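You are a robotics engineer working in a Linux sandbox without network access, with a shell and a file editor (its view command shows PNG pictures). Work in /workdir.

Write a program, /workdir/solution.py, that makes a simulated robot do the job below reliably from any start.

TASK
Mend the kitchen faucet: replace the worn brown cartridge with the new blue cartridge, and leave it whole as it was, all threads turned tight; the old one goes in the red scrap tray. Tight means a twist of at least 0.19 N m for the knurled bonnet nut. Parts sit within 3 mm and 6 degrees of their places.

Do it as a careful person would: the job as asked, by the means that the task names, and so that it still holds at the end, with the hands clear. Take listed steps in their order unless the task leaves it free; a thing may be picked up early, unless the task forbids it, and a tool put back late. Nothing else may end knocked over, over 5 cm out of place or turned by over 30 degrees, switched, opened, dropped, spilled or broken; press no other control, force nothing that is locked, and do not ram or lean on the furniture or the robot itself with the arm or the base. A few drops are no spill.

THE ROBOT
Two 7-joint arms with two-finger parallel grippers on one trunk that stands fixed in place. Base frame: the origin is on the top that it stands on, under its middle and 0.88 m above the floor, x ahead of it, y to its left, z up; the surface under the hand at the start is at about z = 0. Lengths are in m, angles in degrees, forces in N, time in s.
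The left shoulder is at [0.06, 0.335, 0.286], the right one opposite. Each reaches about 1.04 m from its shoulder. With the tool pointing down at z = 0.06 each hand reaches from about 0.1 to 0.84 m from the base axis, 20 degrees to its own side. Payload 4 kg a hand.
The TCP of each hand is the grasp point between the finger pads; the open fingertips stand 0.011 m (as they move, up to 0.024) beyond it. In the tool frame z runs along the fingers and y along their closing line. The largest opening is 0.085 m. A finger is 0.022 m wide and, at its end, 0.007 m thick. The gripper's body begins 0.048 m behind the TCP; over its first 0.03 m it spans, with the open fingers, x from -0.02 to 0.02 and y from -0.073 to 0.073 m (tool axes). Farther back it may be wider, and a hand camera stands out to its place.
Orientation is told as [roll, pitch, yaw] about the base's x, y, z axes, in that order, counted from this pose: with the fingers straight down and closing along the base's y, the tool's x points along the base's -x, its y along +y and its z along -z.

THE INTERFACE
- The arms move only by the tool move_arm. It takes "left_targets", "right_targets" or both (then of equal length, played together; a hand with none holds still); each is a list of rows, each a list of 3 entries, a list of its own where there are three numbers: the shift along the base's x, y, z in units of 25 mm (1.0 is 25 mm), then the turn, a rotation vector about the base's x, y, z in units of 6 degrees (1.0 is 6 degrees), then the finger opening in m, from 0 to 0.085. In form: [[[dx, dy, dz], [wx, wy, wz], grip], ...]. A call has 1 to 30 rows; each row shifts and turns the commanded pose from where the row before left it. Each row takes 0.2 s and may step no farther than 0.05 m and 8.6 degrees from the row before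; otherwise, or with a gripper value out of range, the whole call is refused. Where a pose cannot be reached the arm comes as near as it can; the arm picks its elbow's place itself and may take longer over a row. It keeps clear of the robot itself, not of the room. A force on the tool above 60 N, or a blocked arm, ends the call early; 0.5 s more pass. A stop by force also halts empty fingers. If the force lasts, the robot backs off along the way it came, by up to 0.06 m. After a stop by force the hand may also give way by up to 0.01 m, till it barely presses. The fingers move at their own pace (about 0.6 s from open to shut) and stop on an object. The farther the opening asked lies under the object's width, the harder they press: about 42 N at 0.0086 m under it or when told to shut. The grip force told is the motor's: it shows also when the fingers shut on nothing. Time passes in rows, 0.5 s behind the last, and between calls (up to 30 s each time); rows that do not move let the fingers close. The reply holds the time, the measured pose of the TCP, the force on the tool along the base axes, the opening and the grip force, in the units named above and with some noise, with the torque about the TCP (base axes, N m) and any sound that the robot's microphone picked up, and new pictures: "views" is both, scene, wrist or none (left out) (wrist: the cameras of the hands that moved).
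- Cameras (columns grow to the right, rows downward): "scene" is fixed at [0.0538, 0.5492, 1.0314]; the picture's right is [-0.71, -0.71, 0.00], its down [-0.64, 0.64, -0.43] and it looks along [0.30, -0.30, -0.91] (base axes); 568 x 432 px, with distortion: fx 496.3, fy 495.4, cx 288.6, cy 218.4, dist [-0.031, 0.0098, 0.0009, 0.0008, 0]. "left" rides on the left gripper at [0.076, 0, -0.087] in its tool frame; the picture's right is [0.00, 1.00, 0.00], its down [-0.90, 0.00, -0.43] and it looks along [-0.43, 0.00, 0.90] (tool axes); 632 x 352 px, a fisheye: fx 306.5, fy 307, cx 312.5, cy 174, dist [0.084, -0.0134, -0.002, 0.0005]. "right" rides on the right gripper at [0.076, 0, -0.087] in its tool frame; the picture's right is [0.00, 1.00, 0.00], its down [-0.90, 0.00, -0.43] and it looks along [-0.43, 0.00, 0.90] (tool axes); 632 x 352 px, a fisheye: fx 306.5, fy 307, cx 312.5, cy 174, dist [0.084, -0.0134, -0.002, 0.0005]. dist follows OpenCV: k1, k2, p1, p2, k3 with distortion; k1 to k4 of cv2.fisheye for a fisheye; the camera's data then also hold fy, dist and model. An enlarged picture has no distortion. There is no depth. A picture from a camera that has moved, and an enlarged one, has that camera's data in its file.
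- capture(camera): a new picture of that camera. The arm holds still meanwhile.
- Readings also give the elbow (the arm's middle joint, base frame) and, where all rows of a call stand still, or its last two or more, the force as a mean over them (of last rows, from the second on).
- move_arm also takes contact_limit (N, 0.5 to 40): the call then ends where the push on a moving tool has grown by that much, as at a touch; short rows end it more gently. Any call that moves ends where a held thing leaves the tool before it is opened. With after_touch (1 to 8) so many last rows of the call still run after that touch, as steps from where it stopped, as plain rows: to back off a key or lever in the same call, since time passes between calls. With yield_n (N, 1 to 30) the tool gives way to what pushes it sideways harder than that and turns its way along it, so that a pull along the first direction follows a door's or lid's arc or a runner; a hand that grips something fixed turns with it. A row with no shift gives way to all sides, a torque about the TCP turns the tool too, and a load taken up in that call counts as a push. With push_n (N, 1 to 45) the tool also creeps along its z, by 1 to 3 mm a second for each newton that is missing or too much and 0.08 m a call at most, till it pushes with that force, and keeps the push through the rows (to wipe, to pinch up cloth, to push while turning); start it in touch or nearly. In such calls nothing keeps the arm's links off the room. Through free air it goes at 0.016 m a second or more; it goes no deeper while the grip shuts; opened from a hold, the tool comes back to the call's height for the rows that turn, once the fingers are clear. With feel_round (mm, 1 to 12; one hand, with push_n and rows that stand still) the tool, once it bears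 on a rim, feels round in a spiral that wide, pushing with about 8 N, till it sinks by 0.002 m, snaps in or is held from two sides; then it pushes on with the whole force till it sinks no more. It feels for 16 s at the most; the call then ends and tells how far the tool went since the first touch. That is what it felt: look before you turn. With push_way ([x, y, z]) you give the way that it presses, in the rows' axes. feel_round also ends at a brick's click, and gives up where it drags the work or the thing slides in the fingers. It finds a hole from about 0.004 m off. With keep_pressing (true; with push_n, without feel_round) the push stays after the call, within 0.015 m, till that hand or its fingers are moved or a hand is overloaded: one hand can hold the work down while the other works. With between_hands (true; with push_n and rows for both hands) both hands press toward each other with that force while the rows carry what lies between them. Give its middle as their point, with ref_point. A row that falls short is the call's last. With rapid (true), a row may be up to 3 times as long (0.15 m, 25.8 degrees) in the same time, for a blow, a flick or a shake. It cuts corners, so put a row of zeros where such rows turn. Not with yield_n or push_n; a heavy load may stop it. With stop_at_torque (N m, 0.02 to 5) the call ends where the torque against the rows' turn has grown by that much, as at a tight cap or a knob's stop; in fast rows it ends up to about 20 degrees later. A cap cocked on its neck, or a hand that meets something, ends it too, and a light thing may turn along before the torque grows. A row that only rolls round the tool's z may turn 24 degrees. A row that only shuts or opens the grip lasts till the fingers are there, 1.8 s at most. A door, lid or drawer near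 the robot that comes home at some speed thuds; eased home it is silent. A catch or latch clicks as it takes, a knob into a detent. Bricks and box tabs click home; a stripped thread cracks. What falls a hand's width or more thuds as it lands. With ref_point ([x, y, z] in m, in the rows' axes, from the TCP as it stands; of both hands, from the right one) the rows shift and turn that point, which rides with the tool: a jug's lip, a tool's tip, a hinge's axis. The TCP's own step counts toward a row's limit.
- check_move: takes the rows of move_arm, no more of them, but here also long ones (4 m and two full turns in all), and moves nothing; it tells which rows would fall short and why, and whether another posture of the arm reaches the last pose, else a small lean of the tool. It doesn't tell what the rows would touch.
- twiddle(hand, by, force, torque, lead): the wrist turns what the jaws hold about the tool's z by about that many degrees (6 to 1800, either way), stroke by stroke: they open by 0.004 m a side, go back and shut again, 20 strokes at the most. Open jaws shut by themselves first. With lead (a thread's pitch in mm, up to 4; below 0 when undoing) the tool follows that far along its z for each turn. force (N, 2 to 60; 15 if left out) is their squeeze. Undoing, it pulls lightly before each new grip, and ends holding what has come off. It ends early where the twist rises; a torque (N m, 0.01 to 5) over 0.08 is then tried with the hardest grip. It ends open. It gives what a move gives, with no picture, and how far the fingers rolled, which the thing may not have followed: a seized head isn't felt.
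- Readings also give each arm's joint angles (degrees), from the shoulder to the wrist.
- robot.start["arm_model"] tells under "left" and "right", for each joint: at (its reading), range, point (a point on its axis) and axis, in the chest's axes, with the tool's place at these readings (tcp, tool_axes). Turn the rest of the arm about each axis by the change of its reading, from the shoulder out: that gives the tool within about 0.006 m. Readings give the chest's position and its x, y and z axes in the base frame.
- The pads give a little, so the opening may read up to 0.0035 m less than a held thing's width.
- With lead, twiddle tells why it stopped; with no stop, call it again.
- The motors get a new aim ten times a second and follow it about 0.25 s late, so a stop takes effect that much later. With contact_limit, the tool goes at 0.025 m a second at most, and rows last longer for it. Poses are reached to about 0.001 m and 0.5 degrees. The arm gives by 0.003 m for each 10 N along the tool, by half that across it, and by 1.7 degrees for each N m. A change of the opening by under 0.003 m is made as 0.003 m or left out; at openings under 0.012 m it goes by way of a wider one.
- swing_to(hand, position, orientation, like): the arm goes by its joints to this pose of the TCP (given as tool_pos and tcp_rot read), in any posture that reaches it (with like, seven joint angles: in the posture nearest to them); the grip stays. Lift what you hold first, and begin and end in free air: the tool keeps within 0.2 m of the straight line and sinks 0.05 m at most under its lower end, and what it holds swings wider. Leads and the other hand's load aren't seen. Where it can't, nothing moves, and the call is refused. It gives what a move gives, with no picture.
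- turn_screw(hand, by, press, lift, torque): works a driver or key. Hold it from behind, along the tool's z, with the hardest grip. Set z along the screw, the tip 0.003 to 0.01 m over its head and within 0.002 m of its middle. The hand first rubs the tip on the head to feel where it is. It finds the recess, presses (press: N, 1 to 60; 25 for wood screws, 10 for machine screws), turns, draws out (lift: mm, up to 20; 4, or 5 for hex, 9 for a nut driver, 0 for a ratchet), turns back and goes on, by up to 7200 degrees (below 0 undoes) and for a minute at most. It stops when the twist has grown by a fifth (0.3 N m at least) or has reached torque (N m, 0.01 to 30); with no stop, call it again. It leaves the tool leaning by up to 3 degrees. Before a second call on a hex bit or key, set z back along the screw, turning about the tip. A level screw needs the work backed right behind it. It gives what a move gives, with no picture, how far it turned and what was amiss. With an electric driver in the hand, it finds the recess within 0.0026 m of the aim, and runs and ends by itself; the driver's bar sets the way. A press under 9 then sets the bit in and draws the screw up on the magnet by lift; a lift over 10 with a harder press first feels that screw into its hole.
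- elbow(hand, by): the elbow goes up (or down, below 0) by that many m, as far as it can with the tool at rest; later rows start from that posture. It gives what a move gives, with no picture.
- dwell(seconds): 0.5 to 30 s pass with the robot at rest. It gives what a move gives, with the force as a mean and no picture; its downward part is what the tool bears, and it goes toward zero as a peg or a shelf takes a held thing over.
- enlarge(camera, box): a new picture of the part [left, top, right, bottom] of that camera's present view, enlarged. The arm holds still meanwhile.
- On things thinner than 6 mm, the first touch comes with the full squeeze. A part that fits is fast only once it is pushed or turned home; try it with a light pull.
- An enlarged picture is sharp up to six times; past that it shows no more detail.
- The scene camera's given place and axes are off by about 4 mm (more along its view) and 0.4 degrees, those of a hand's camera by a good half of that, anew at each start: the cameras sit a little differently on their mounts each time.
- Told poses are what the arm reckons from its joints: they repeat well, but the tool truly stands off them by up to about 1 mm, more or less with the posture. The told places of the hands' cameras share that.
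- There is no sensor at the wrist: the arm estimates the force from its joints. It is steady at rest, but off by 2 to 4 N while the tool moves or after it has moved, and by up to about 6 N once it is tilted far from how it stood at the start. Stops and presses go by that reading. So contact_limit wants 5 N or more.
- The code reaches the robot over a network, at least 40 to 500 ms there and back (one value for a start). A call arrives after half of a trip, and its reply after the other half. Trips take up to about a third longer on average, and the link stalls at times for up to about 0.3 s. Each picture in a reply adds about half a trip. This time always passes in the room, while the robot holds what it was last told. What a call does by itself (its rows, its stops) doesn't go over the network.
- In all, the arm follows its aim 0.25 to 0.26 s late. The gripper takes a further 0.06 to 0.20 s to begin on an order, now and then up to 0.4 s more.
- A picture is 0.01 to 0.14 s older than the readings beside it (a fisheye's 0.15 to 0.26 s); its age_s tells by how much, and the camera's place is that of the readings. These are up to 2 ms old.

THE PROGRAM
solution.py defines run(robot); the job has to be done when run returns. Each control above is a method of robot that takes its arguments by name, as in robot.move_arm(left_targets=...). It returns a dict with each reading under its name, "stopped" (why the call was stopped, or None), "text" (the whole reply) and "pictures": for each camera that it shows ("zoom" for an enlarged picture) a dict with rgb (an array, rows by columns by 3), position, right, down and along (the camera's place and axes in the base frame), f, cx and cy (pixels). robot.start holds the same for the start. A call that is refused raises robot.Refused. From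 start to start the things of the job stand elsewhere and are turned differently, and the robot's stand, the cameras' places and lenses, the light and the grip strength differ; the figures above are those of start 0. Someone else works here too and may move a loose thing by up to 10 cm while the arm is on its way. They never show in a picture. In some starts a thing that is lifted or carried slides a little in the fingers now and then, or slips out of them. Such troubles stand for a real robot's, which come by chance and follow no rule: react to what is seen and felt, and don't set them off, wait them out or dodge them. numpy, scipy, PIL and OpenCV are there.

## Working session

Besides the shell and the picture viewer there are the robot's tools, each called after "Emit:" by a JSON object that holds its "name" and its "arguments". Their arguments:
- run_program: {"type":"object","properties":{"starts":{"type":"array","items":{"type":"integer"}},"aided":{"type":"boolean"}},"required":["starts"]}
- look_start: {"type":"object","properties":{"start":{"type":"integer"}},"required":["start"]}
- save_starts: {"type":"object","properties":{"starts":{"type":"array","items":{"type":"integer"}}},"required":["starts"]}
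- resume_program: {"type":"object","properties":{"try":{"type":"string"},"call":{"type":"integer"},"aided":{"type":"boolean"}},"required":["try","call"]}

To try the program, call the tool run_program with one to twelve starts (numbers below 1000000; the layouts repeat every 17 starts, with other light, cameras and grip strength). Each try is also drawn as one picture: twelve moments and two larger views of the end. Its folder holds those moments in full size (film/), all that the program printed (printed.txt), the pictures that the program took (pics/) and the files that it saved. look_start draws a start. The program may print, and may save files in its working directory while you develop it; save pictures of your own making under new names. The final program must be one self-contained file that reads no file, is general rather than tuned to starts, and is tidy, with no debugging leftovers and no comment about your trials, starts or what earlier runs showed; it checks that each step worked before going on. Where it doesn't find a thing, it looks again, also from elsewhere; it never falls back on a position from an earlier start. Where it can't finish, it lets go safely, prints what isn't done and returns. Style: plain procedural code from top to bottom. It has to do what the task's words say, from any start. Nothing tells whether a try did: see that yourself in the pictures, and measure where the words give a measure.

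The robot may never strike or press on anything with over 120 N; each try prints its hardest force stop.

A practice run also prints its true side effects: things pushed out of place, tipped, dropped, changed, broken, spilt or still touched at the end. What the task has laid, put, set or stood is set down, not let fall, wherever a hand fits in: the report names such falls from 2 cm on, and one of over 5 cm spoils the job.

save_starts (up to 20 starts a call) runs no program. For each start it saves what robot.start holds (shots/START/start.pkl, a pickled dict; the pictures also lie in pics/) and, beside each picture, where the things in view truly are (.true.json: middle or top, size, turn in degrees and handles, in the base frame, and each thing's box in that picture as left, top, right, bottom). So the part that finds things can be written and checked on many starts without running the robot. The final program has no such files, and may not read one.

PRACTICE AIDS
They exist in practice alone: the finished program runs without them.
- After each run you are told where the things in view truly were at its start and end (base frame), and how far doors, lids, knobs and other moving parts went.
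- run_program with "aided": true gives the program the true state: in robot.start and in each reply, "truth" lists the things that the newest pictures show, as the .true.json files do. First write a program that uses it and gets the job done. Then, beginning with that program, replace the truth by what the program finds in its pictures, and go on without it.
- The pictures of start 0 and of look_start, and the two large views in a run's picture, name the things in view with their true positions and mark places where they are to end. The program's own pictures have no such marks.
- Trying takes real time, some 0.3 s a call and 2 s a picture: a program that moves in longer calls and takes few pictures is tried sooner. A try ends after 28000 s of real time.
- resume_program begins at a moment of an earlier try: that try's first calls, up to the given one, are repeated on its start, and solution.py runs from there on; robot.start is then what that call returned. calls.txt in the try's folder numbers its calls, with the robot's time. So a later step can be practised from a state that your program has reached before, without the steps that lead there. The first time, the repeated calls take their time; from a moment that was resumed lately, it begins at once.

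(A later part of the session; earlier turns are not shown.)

View /workdir/pics/a.png

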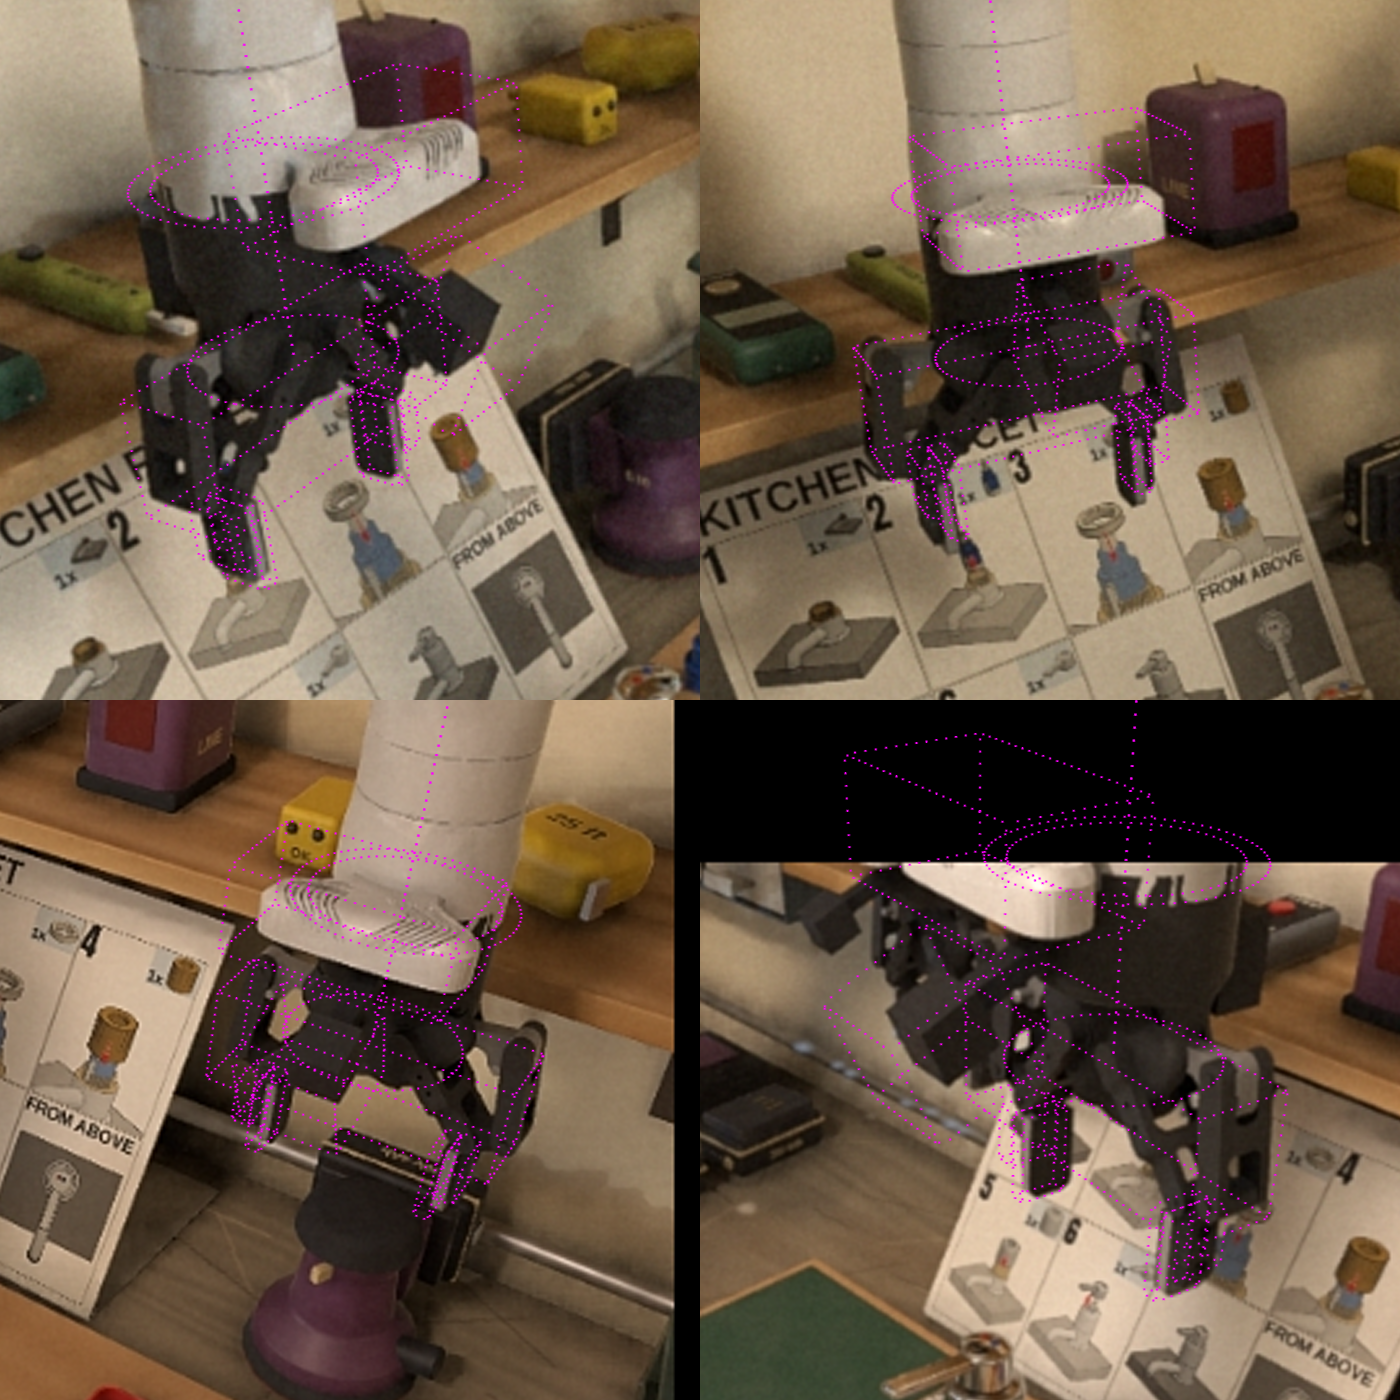

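```bash
cd /workdir; ls; ls dev dev/src runs; for f in dev/src/*.py; do echo "#### $f"; cat $f; done
```

```text
dev
pics
runs
shots
solution.py
start0
dev:
aided.py
base.py
e1.py
e2.py
e3.py
e4.py
e5.py
e6.py
geo0.py
mont.py
off.py
p.sh
src
t1.py
t2.py
t3.py
t4.py
t5.py
t6.py

dev/src:
1_geo.py
2_shapes.py
3_see.py
4_arm.py

runs:
002_start1
003_start1
004_start1
005_start1
006_start1
007_start1
007_start3
008_start0
008_start15
008_start2
008_start4
008_start5
008_start7
008_start8
008_start9
009_start2
010_start2
#### dev/src/1_geo.py
"""Replace the cartridge of a kitchen faucet.

The faucet is taken apart from the top, its parts are laid on the green mat, the worn cartridge is
set into the tray, and all is put together again round the new one. Parts are found by fitting
their outlines to the pictures of the hand's camera. Each is put back on the pose in which that
camera saw it when it came off.

Lengths are in mm, angles in degrees, poses are 4 x 4 matrices in the robot's base frame. The bench
frame has its origin on the faucet's axis, x toward the wall and y toward the mat.
"""
from functools import lru_cache
from types import SimpleNamespace

import cv2
import numpy as np
from scipy.spatial.transform import Rotation

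S = SimpleNamespace()


# ---------------------------------------------------------------- poses and solids

def pose(at=(0, 0, 0), yaw=0, pitch=0, roll=0):
    T = np.eye(4)
    T[:3, :3] = Rotation.from_euler('xyz', [roll, pitch, yaw], degrees=True).as_matrix()
    T[:3, 3] = at
    return T


def nudge(step):
    """The pose made of a shift and a rotation vector."""
    T = pose(step[:3])
    T[:3, :3] = Rotation.from_rotvec(step[3:], degrees=True).as_matrix()
    return T


def shifted(T, by):
    T = T.copy()
    T[:3, 3] += by
    return T


def inverse(T):
    return np.linalg.inv(T)


def apply(T, points):
    return np.asarray(points) @ T[:3, :3].T + T[:3, 3]


def norm(v):
    return np.sqrt(np.einsum('...i,...i', v, v))


def unit(v):
    return v / (norm(v)[..., None] + 1e-9)


def wrap(angle):
    return (angle + 180) % 360 - 180


def heading(v):
    return np.degrees(np.arctan2(v[1], v[0]))


def tilt(T):
    return np.degrees(np.arccos(np.clip(T[2, 2], -1, 1)))


def cylinder(radius, low, high, at=(0, 0), top=0., bottom=0., hollow=False):
    """An upright cylinder; top and bottom are the radii that its rims are rounded by."""
    T = pose((*at, (low + high) / 2))
    return SimpleNamespace(T=T, back=inverse(T), half=np.array([radius, radius, (high - low) / 2]),
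                           round=True, top=top, bottom=bottom, hollow=hollow)


def box(xs, ys, zs, pitch=0, fillet=0., hollow=False):
    T = pose(np.mean([xs, ys, zs], axis=1), pitch=pitch)
    return SimpleNamespace(T=T, back=inverse(T), half=np.ptp([xs, ys, zs], axis=1) / 2,
                           round=False, top=fillet, bottom=fillet, hollow=hollow)


def distance(bodies, points):
    """Signed distance from points to the nearest of some (shape, pose) pairs."""
    nearest = np.full(points.shape[:-1], np.inf)
    for shape, T in bodies:
        gap, back = np.inf, inverse(T)
        for solid in shape:
            x, y, z = apply(solid.back @ back, points.reshape(-1, 3)).T
            fillet = np.where(z > 0, solid.top, solid.bottom)
            sides = [np.hypot(x, y), abs(z)] if solid.round else [abs(x), abs(y), abs(z)]
            over = np.array(sides) - solid.half[-len(sides):, None] + fillet
            d = norm(np.maximum(over, 0).T) + np.minimum(over.max(0), 0) - fillet
            gap = np.maximum(gap, -d) if solid.hollow else np.minimum(gap, d)
        nearest = np.minimum(nearest, gap.reshape(nearest.shape))
    return nearest


def skin(shape):
    """Points spread over the outside of a shape."""
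    points = []
    for solid in shape:
        if not solid.hollow:
            step = max(4, solid.half.min() / 2.5)
            grid = np.meshgrid(*[np.linspace(-1, 1, int(2 * h / step) + 2) for h in solid.half])
            grid = np.stack(grid, -1).reshape(-1, 3)
            grid = grid[abs(grid).max(1) == 1]
            if solid.round:
                grid[:, :2] = unit(grid[:, :2]) * abs(grid[:, :2]).max(1, keepdims=True)
            points.append(apply(solid.T, grid * solid.half))
    return np.concatenate(points)


def wires(shape, step):
    """The curves that edges in a picture come from, as rows of point, tangent and rounding radius."""
    rows = []
    for solid in shape:
        curves = []
        if solid.round:
            radius, _, half = solid.half
            angle = np.linspace(0, 2 * np.pi, int(2 * np.pi * radius / step) + 4, endpoint=False)
            out = np.stack([np.cos(angle), np.sin(angle), 0 * angle], 1)
            for side, fillet in ((1, solid.top), (-1, solid.bottom)):
                rim = out * (radius - fillet) + [0, 0, side * (half - fillet)]
                curves.append((rim, np.cross([0, 0, 1], out), fillet))
            heights = np.arange(solid.bottom - half + step / 2, half - solid.top, step)
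            if not solid.hollow:
                curves.append((np.outer(heights, [0, 0, 1]), [0, 0, 1], radius))
        else:
            core = solid.half - solid.top
            for i, along in enumerate(np.eye(3)):
                line = np.outer(np.arange(step / 2 - core[i], core[i], step), along)
                for corner in ((0, 1, 1), (0, 1, -1), (0, -1, 1), (0, -1, -1)):
                    curves.append((line + np.roll(corner, i) * core, along, solid.top))
        for points, tangent, fillet in curves:
            tangents = np.broadcast_to(tangent, points.shape) @ solid.T[:3, :3].T
            for radius in {fillet, -fillet}:
                rows.append(np.c_[apply(solid.T, points), tangents, np.full(len(points), radius)])
    return np.concatenate(rows)


#### dev/src/2_shapes.py
# ---------------------------------------------------------------- what the things look like

def part(title, shape, width, tip, seat, aside, bands, flats=(), keyed=False):
    """A loose part, in a frame at the middle of its underside.

    It is fitted with the fingers `width` apart and their ends `tip` above its underside, which comes
    to the height `seat`. `aside` is its place on the mat. To be turned over it may be gripped across
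    `bands` (width, height) or by `flats` (width, a frame whose y is the closing line).
    """
    points = skin(shape)
    points = points[distance([(shape, np.eye(4))], points) < 2]
    return SimpleNamespace(title=title, shape=shape, skin=points, width=width, tip=tip, seat=seat, aside=aside,
                           middle=np.array([0, 0, shape[0].half[2]]), bands=bands, flats=flats, keyed=keyed,
                           wires={step: wires(shape, step) for step in (1.5, 4)})


CARTRIDGE = [cylinder(10.5, 1, 55.5), cylinder(17.5, 0, 11.4), cylinder(17.5, 11.4, 38.6), cylinder(16.7, 30, 39.5),
             cylinder(12, 39.5, 54), box((-5.1, 5.1), (-5.1, 5.1), (55.5, 74)), box((-3.8, 3.8), (-3.8, 3.8), (70, 76)),
             box((-20.8, -17.3), (-3.1, 3.1), (10.2, 35.4))]
LEVER = [cylinder(19, 0, 25.4, top=3.6), box((-85.2, -16), (-7.5, 7.5), (22, 29.2), pitch=8.2, fillet=1.6),
         cylinder(2.9, 28.3, 28.4, at=(4, 5)), cylinder(2.9, 28.3, 28.4, at=(4, -5)),
         box((-5.2, 5.2), (-5.2, 5.2), (0, 17), hollow=True)]
DOME = [cylinder(28, 0, 49.3, top=8.5), cylinder(25.8, 0, 45.8, top=6, hollow=True),
        cylinder(13.4, 45.8, 49.3, hollow=True)]
NUT = [cylinder(25, 0, 41.2), cylinder(24.3, 30, 42), cylinder(22.2, 0, 37.6, hollow=True),
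       cylinder(13.4, 37.6, 42, hollow=True)]
RING = [cylinder(18.3, 0, 8), cylinder(13.4, 0, 8, hollow=True)]
LEVER_ARM = pose((-42, 0, 24.4), pitch=8.2)
PARTS = {
    'lever': part('lever', LEVER, 38, 4, 138, (40, 295), [(38, 4), (38, 8), (38, 14)],
                  [(7.2, LEVER_ARM @ pose(roll=90)), (15, LEVER_ARM)], keyed=True),
    'dome': part('dome cover', DOME, 56, 16, 87, (40, 195), [(56, 22), (56, 30), (56, 12)],
                 [(49, pose((0, 0, 24.5), roll=90))]),
    'nut': part('bonnet nut', NUT, 50, 13, 90, (-65, 195), [(50, 21), (50, 30), (50, 12)],
                [(42, pose((0, 0, 21), roll=90))]),
    'ring': part('pressure ring', RING, 36.6, 1.5, 119, (-95, 285), [(36.6, 4), (36.6, 9)],
                 [(8, pose((0, 0, 4), roll=90) @ pose((0, 0, 0)))]),
    'old': part('worn cartridge', CARTRIDGE, 24, 42, 79, (-10, 240), [(35, 26), (24, 50), (35, 16)], keyed=True),
    'new': part('new cartridge', CARTRIDGE, 24, 42, 79, (-10, 240), [(35, 26), (24, 50), (35, 16)], keyed=True),
}

# What stands still, in the bench frame.
FLOORS = [box((-500, 700), (-1200, 1200), (-200, 0)),               # bench top
          box((-140, 120), (-360, 360), (-50, 15)),                 # job board
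          box((-130, 110), (130, 350), (0, 17)),                    # mat
          box((-122, 62), (-112, 112), (0, 29)),                    # cleats
          box((-110, 50), (-100, 100), (0, 45)),                    # stone slab
          box((-143, -33), (377, 637), (-50, 16)),                  # panels beyond the board's ends
          box((-145, 63), (-655, -370), (-50, 19))]
FAUCET = [cylinder(33, 45, 50), cylinder(28, 45, 87), cylinder(21.5, 87, 101),
          box((-138, -22), (-11, 11), (58, 84), pitch=10), cylinder(11, 62, 85, at=(-127, 0))]
AROUND = [box((-61, -9), (-198, -146), (15, 24)),                   # jig
          box((240, 260), (-190, 240), (-40, 300), pitch=36),       # leaflet
          box((140, 500), (-700, -270), (0, 145)),                  # tools behind the board
          box((5, 500), (540, 800), (0, 60)),                       # batteries
          box((160, 500), (-900, 900), (335, 365)),                 # shelf
          box((185, 500), (-900, 900), (365, 470))]                 # things on the shelf
TRAY = [box((-70, 70), (-55, 55), (0, 43)), box((-64, 64), (-49, 49), (19, 90), hollow=True)]
SHOULDERS = {'left': np.array([60, 335, 286]), 'right': np.array([60, -335, 286])}
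ROBOT = [cylinder(50, 0, 340, at=at[:2]) for at in SHOULDERS.values()] + [box((-400, 10), (-900, 900), (0, 900))]

# The hand's camera as it is drawn, in the hand's frame.
CAMERA = pose((76, 0, 87), -90, 0, -154.5)
FAINT = 0.015


def reach(width):
    """How far the fingers' ends stand beyond the TCP."""
    return np.sqrt(57.15 ** 2 - (width / 2 - 5.1) ** 2) - 32.2


@lru_cache(None)
def gripper(width):
    """The shape of the fingers at an opening, and points on the whole hand and wrist."""
    half, end = width / 2, -reach(width)
    shape = [box((-20, 20), (-half - 31, half + 31), (end + 40, 80))]
    for side in (1, -1):
        shape += [box((-11, 11), (side * half, side * (half + 7.5)), (end, end + 40)),
                  box((-12, 12), (side * (half + 7.5), side * (half + 17)), (end + 15, end + 40))]
    behind = [cylinder(42, 70, 145), cylinder(50, 145, 365), box((58, 104), (-23, 23), (76, 120), pitch=25.5),
              box((30, 84), (-48, 48), (140, 180))]
    return shape, skin(shape + behind)


#### dev/src/3_see.py
# ---------------------------------------------------------------- outlines in pictures

def make_view(picture, mount=None):
    """A picture with its camera's pose and its colour gradients."""
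    eye = np.eye(4)
    eye[:3] = np.transpose([picture['right'], picture['down'], picture['along'],
                            np.multiply(picture['position'], 1000)])
    smooth = cv2.GaussianBlur(np.log(picture['rgb'].astype(np.float32) + 20), (0, 0), 1.0)
    slopes = [cv2.Sobel(smooth, -1, i, 1 - i, scale=1 / 8) for i in (1, 0)]
    return SimpleNamespace(picture=picture, rgb=picture['rgb'], slopes=slopes, fields={},
                           eye=eye if mount is None else eye @ mount, hidden=[])


def project(view, points):
    picture = view.picture
    seen = (np.asarray(points) - view.eye[:3, 3]) @ view.eye[:3, :3]
    off_axis = norm(seen[..., :2]) + 1e-9
    angle = np.arctan2(off_axis, seen[..., 2])
    if picture.get('model') == 'fisheye':
        radius = angle * np.polyval([*picture['dist'][::-1], 1], np.minimum(angle, 1.4) ** 2)
    else:
        radius = np.tan(np.minimum(angle, 1.4))
        if picture.get('model') == 'radial':
            radius = radius * np.polyval([*picture['dist'][1::-1], 1], np.minimum(radius, 1) ** 2)
    focal = np.array([picture['f'], picture.get('fy', picture['f'])])
    return seen[..., :2] * (radius / off_axis)[..., None] * focal + [picture['cx'], picture['cy']]


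def scale(view, point):
    """Pixels to the mm at a point."""
    return view.picture['f'] / norm(point - view.eye[:3, 3])


def within(view, pixels, margin=0):
    return ((pixels >= margin) & (pixels < np.subtract(view.rgb.shape[1::-1], 1 + margin))).all(-1)


def sample(image, pixels):
    """An image's values at a table of places."""
    return cv2.remap(image, pixels.astype(np.float32), None, cv2.INTER_LINEAR)


def outline(name, T, view, step=1.5, others=()):
    """Points of a part that show as edges in a view, with their pixels and the edges' normals."""
    if (name, step) not in WIRES:
        WIRES[name, step] = wires(PARTS[name].shape, step)
    rows = WIRES[name, step]
    points, tangents = apply(T, rows[:, :3]), rows[:, 3:6] @ T[:3, :3].T
    aside = np.cross(tangents, view.eye[:3, 3] - points)
    sine = np.minimum(abs(rows[:, 6:]) / norm(aside)[:, None], 1)
    points = points + unit(aside) * rows[:, 6:] * np.sqrt(1 - sine ** 2)
    points = points + np.cross(unit(aside), tangents) * abs(rows[:, 6:]) * sine
    bodies = [(PARTS[name].shape, T)]
    keep = (abs(distance(bodies, points)) < 0.25) & within(view, project(view, points), 3)
    points, tangents = points[keep], tangents[keep]
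    rays = unit(view.eye[:3, 3] - points)
    for lengths in (np.arange(1, 6, 1.5), np.arange(7, 70, 2.5)):
        keep = distance(bodies, points[:, None] + rays[:, None] * lengths[:, None]).min(1) > -0.15
        points, tangents, rays = points[keep], tangents[keep], rays[keep]
    blockers = [*others, *view.hidden]
    if blockers:
        span = norm(view.eye[:3, 3] - points)[:, None, None] - 40
        steps = np.linspace(0.2, 1, 24)[:, None] ** 2
        keep = distance(blockers, points[:, None] + rays[:, None] * span * steps).min(1) > 0
        points, tangents = points[keep], tangents[keep]
    pixels = project(view, points)
    return points, pixels, unit(project(view, points + 0.1 * tangents) - pixels) @ [[0, 1], [-1, 0]]


def edges_near(view, pixels, normals, reach):
    """Edges that cross each normal within reach pixels: their offsets and their strengths, 0 to 1."""
    offsets = np.arange(-np.ceil(reach) - 1, np.ceil(reach) + 2)
    places = pixels[:, None] + normals[:, None] * offsets[:, None]
    gx, gy = (sample(slope, places) for slope in view.slopes)
    nx, ny = normals.T[:, :, None, None]
    across, along = norm(gx * nx + gy * ny), norm(gy * nx - gx * ny)
    before, here, after = across[:, :-2], across[:, 1:-1], across[:, 2:]
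    peak = (here > before) & (here >= after)
    clear = np.maximum(here - 1.5 * along[:, 1:-1], 0)
    fraction = 0.5 * (after - before) / np.maximum(2 * here - before - after, 1e-6)
    return offsets[1:-1] + fraction * peak, peak * clear ** 2 / (clear ** 2 + FAINT ** 2)


def refine(name, T, views, spread, reaches=(3, 1.5, 0.8, 0.5), others=(), camera_spread=None):
    """Move a part's pose till its outline lies on the pictures' edges.

    spread tells how far the pose may be off along and about the part's own axes. With
    camera_spread, the way that the camera sits on the hand is fitted too, and put right.
    """
    centre = pose((0, 0, PARTS[name].height / 2))
    spread = np.r_[spread, [] if camera_spread is None else camera_spread] + 1e-6
    basis = [nudge(0.01 * axis) for axis in np.eye(6)]
    total = np.zeros(len(spread))
    for reach in reaches:
        slopes, offsets, strengths = [], [], []
        for view in views:
            points, pixels, normals = outline(name, T, view, others=others)
            if len(points):
                frame, size = T @ centre, scale(view, T[:3, 3])
                moves = [frame @ step @ inverse(frame) for step in basis]
                moves += [view.eye @ inverse(step) @ inverse(view.eye) for step in basis]
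                moved = np.array([project(view, apply(move, points)) for move in moves[:len(spread)]])
                slopes.append(((moved - pixels) * normals).sum(-1).T / (0.01 * size))
                offset, strength = edges_near(view, pixels, normals, 2 * reach * size)
                offsets.append(offset / size)
                strengths.append(strength)
        if not slopes:
            break
        step = np.zeros(len(spread))
        for width in np.linspace(0.8, 0.4, 5) * reach:
            matrix, pull = np.diag(spread ** -2), -total * spread ** -2
            for slope, offset, strength in zip(slopes, offsets, strengths):
                weight = strength * np.exp(-0.5 * ((offset - (slope @ step)[:, None]) / width) ** 2)
                weight /= (weight.sum(1, keepdims=True) + 0.3) * (2 * reach) ** 2
                matrix = matrix + (slope.T * weight.sum(1)) @ slope
                pull = pull + slope.T @ (weight * offset).sum(1)
            step = np.linalg.solve(matrix, pull)
        total += step
        T = T @ centre @ nudge(step[:6]) @ inverse(centre)
        if camera_spread is not None:
            S.mount = S.mount @ nudge(step[6:])
            for view in views:
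                view.eye = view.eye @ nudge(step[6:])
    return T


def support(name, T, views, others=(), slack=0.5):
    """For each visible point of a part's outline, how well the pictures bear it out, 0 to 1."""
    marks = [np.zeros(0)]
    for view in views:
        points, pixels, normals = outline(name, T, view, others=others)
        if len(points):
            width = max(slack * scale(view, T[:3, 3]), 0.8)
            offset, strength = edges_near(view, pixels, normals, 2 * width)
            marks.append((strength * np.exp(-0.5 * (offset / width) ** 2)).max(1))
    return np.concatenate(marks)


#### dev/src/4_arm.py
# ---------------------------------------------------------------- the arm

def tell(reply):
    S.reading = reply
    return reply


def read(what):
    return S.reading[f'{S.hand}_{what}']


def opening():
    return 1000 * read('width')


def hand_pose():
    """The hand's frame: at the TCP, x toward the camera, y along the closing line, z up the arm."""
    roll, pitch, yaw = read('tcp_rot')
    return pose(np.multiply(read('tool_pos'), 1000), yaw, pitch, roll) @ pose(yaw=180)


def angles(T):
    return Rotation.from_matrix(T[:3, :3]).as_euler('xyz', degrees=True)[::-1]


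def play(steps, still=2, **options):
    """Move by steps of shift and turn, then stand still; returns why it was stopped, if it was."""
    rows = [[(np.array(step[:3]) / 25).tolist(), (np.array(step[3:]) / 6).tolist(), S.grip / 1000]
            for step in [*steps, *np.zeros((still, 6))]]
    for first in range(0, len(rows), 30):
        stopped = tell(S.robot.move_arm(**{f'{S.hand}_targets': rows[first:first + 30]}, **options))['stopped']
        if stopped:
            return stopped
    return None


def steps_through(poses, stride=25):
    steps, last = [], hand_pose()
    for T in poses:
        shift = T[:3, 3] - last[:3, 3]
        turn = Rotation.from_matrix(T[:3, :3] @ last[:3, :3].T).as_rotvec(degrees=True)
        count = int(max(norm(shift) / stride, norm(turn) / 8.2)) + 1
        steps += [np.r_[shift, turn] / count] * count
        last = T
    return steps


def off_by(T):
    """How far the hand is from a pose, a degree counting as a mm."""
    change = inverse(T) @ hand_pose()
    return max(norm(change[:3, 3]), np.degrees(Rotation.from_matrix(change[:3, :3]).magnitude()))


def fingers(width):
    S.grip = float(np.clip(width, 0, 85))
    play([], still=1)
```

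```bash
cd /workdir; cat dev/off.py; echo ------; cat dev/e6.py; echo -----; cat dev/mont.py
```

```text
import sys,glob,pickle,time,os
import numpy as np, cv2
sys.path.insert(0,'/workdir/dev')
from mont import mont
for f in sorted(glob.glob('/workdir/dev/src/*.py')): exec(compile(open(f).read(),f,'exec'))
np.set_printoptions(precision=2,suppress=True,linewidth=170)
NAMES=dict(lever='lever handle',dome='dome cover',nut='knurled bonnet nut',ring='pressure ring',old='worn brown cartridge',new='new blue cartridge')
HGT=dict(lever=35,dome=49,nut=42,ring=8,old=76,new=76)
def load(f): return pickle.load(open(f,'rb'))
def tpose(k,truth):
    t=[t for t in truth if t['name']==NAMES[k]]
    if not t: return None
    t=t[0]; T=pose(np.array(t['centre'])*1000,t['yaw']+90)
    return T@pose((dict(lever=33.5,old=1.7,new=1.7).get(k,0),0,-HGT[k]/2))
def draw(view,items,others=(),im=None):
    im=view.rgb[:,:,::-1].copy() if im is None else im
    for k,T,*c in items:
        for u in outline(k,T,view,others=others)[1]: cv2.circle(im,tuple(np.round(u*16).astype(int)),16 if view.rgb.shape[0]>500 else 4,c[0] if c else (255,0,255),-1,cv2.LINE_AA,4)
    return im
def crop(view,im,P,half,size=440):
    u=project(view,P); h=half*scale(view,P)
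    M=np.array([[size/2/h,0,size/2-u[0]*size/2/h],[0,size/2/h,size/2-u[1]*size/2/h]])
    return cv2.warpAffine(im,M,(size,size),flags=cv2.INTER_CUBIC)
------
def wrapyaw(goal):
    sh=np.array([60,335,0]); here=hand_pose()
    b0,b1=heading(here[:3,3]-sh),heading(goal[:3,3]-sh)
    return wrap(angles(goal)[0]-b1)-wrap(angles(here)[0]-b0)+wrap(b1-b0)
def fly(goal,z=240):
    here=hand_pose(); y0=angles(here)[0]; d=wrapyaw(goal)
    a=np.r_[here[:2,3],z]; b=np.r_[goal[:2,3],z]; n=int(max(abs(d)/8,norm(a-b)/25))+1
    ps=[shifted(here,(0,0,z-here[2,3]))]+[pose(a+(b-a)*t,y0+d*t) for t in np.linspace(0,1,n+1)]+[shifted(goal,(0,0,z-goal[2,3])),goal]
    st=play(steps_through(ps)); 
    if st or off_by(goal)>3: print('SHORT',st,off_by(goal))
import pickle,sys
N=[0]
def shot(tag,P=None,half=50):
    N[0]+=1
    if P is None: r=S.robot.capture(camera=S.hand)
    else:
        v=SimpleNamespace(picture=dict(f=306.5,fy=307,cx=312.5,cy=174,dist=[0.084,-0.0134,-0.002,0.0005],model='fisheye'),eye=hand_pose()@CAM)
        u=project(v,P); h=min(175,max(53,half*scale(v,P))); u=np.clip(u,h,np.array([631,351])-h)
        r=S.robot.enlarge(camera=S.hand,box=[int(x) for x in (*(u-h),*(u+h))])
    p=list(r['pictures'].values())[0]; name='%03d_%s'%(N[0],tag)
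    cv2.imwrite(name+'.png',p['rgb'][:,:,::-1]); pickle.dump(dict(pic=p,truth=r.get('truth'),hand=hand_pose(),w=opening()),open(name+'.pkl','wb'))
    print(name,S.reading['clock'],read('joint angles'),read('elbow'))
CAM=np.eye(4); CAM[:3]=np.transpose([[0,-1,0],[-.902,0,.431],[-.431,0,-.902],[76,0,87]])
def run(robot):
    out=sys.stdout; sys.stdout=open('log.txt','w')
    S.robot=robot; S.hand='left'; S.grip=85; tell(robot.start)
    B=pose((362.6,348.3,0),-7)
    def look(P,yaw,pitch,dist,tag,half=50,el=False):
        P=apply(B,P); T=pose((0,0,0),yaw-7,pitch); C=T@CAM
        T=shifted(T,P-dist*C[:3,2]-C[:3,3]); fly(T,max(230,T[2,3]))
        if el: t=S.reading['clock']; r=tell(robot.elbow(hand='left',by=0.3)); print('elbow',r['clock']-t,r['text'][-200:],off_by(T)); play([],still=2)
        shot(tag,P if half else None,half)
    look((0,0,100),0,0,170,'body',45); tell(robot.dwell(seconds=1)); shot('body',apply(B,(0,0,100)),45)
    look((0,0,100),0,0,170,'body',45,True)
    for y in (-100,100): look((0,0,100),y,0,170,'body',45); look((0,0,100),y,0,170,'body',45,True)
    look((-50,0,70),90,40,260,'spout',110); look((-50,0,70),-90,40,260,'spout',110)
    for k,P,half in (('dome',(40,190,45),45),('nut',(-60,190,40),45),('ring',(-90,280,20),35),('lever',(10,290,35),65),('new',(59.5,-156,55),50),('old',(-11,-290,55),50)):
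        for y,p in ((0,0),(-100,0),(100,0),(90 if P[1]>0 else -90,35)): look(P,y,p,190,k,half,y==0)
    look((0,0,17),0,-10,400,'wide',0); look((0,200,17),0,-10,380,'wide',0); look((0,-200,17),0,-10,380,'wide',0)
    look((0,0,17),90,10,400,'wide',0); look((0,0,17),-90,10,400,'wide',0);look((0,300,17),-90,0,380,'wide',0); look((0,-300,17),90,0,380,'wide',0)
    sys.stdout.close(); sys.stdout=out
-----
import sys,cv2,numpy as np
def mont(out,n,files,h=None):
    ims=[cv2.imread(f) if isinstance(f,str) else f for f in files]
    if h: ims=[cv2.resize(i,(int(i.shape[1]*h/i.shape[0]),h),interpolation=cv2.INTER_AREA if h<i.shape[0] else cv2.INTER_CUBIC) for i in ims]
    H=max(i.shape[0] for i in ims);W=max(i.shape[1] for i in ims)
    o=np.zeros((H*((len(ims)+n-1)//n),W*n,3),np.uint8)
    for k,im in enumerate(ims):
        y,x=k//n*H,k%n*W
        o[y:y+im.shape[0],x:x+im.shape[1]]=im
        if isinstance(files[k],str): cv2.putText(o,'/'.join(files[k].split('/')[-2:])[:-4],(x+3,y+14),0,0.45,(0,255,255),1)
    cv2.imwrite(out,o)
if __name__=='__main__':
    a=sys.argv[2].split(':')
    mont('/workdir/pics/'+sys.argv[1]+'.png',int(a[0]),sys.argv[3:],int(a[1]) if len(a)>1 else None)
```

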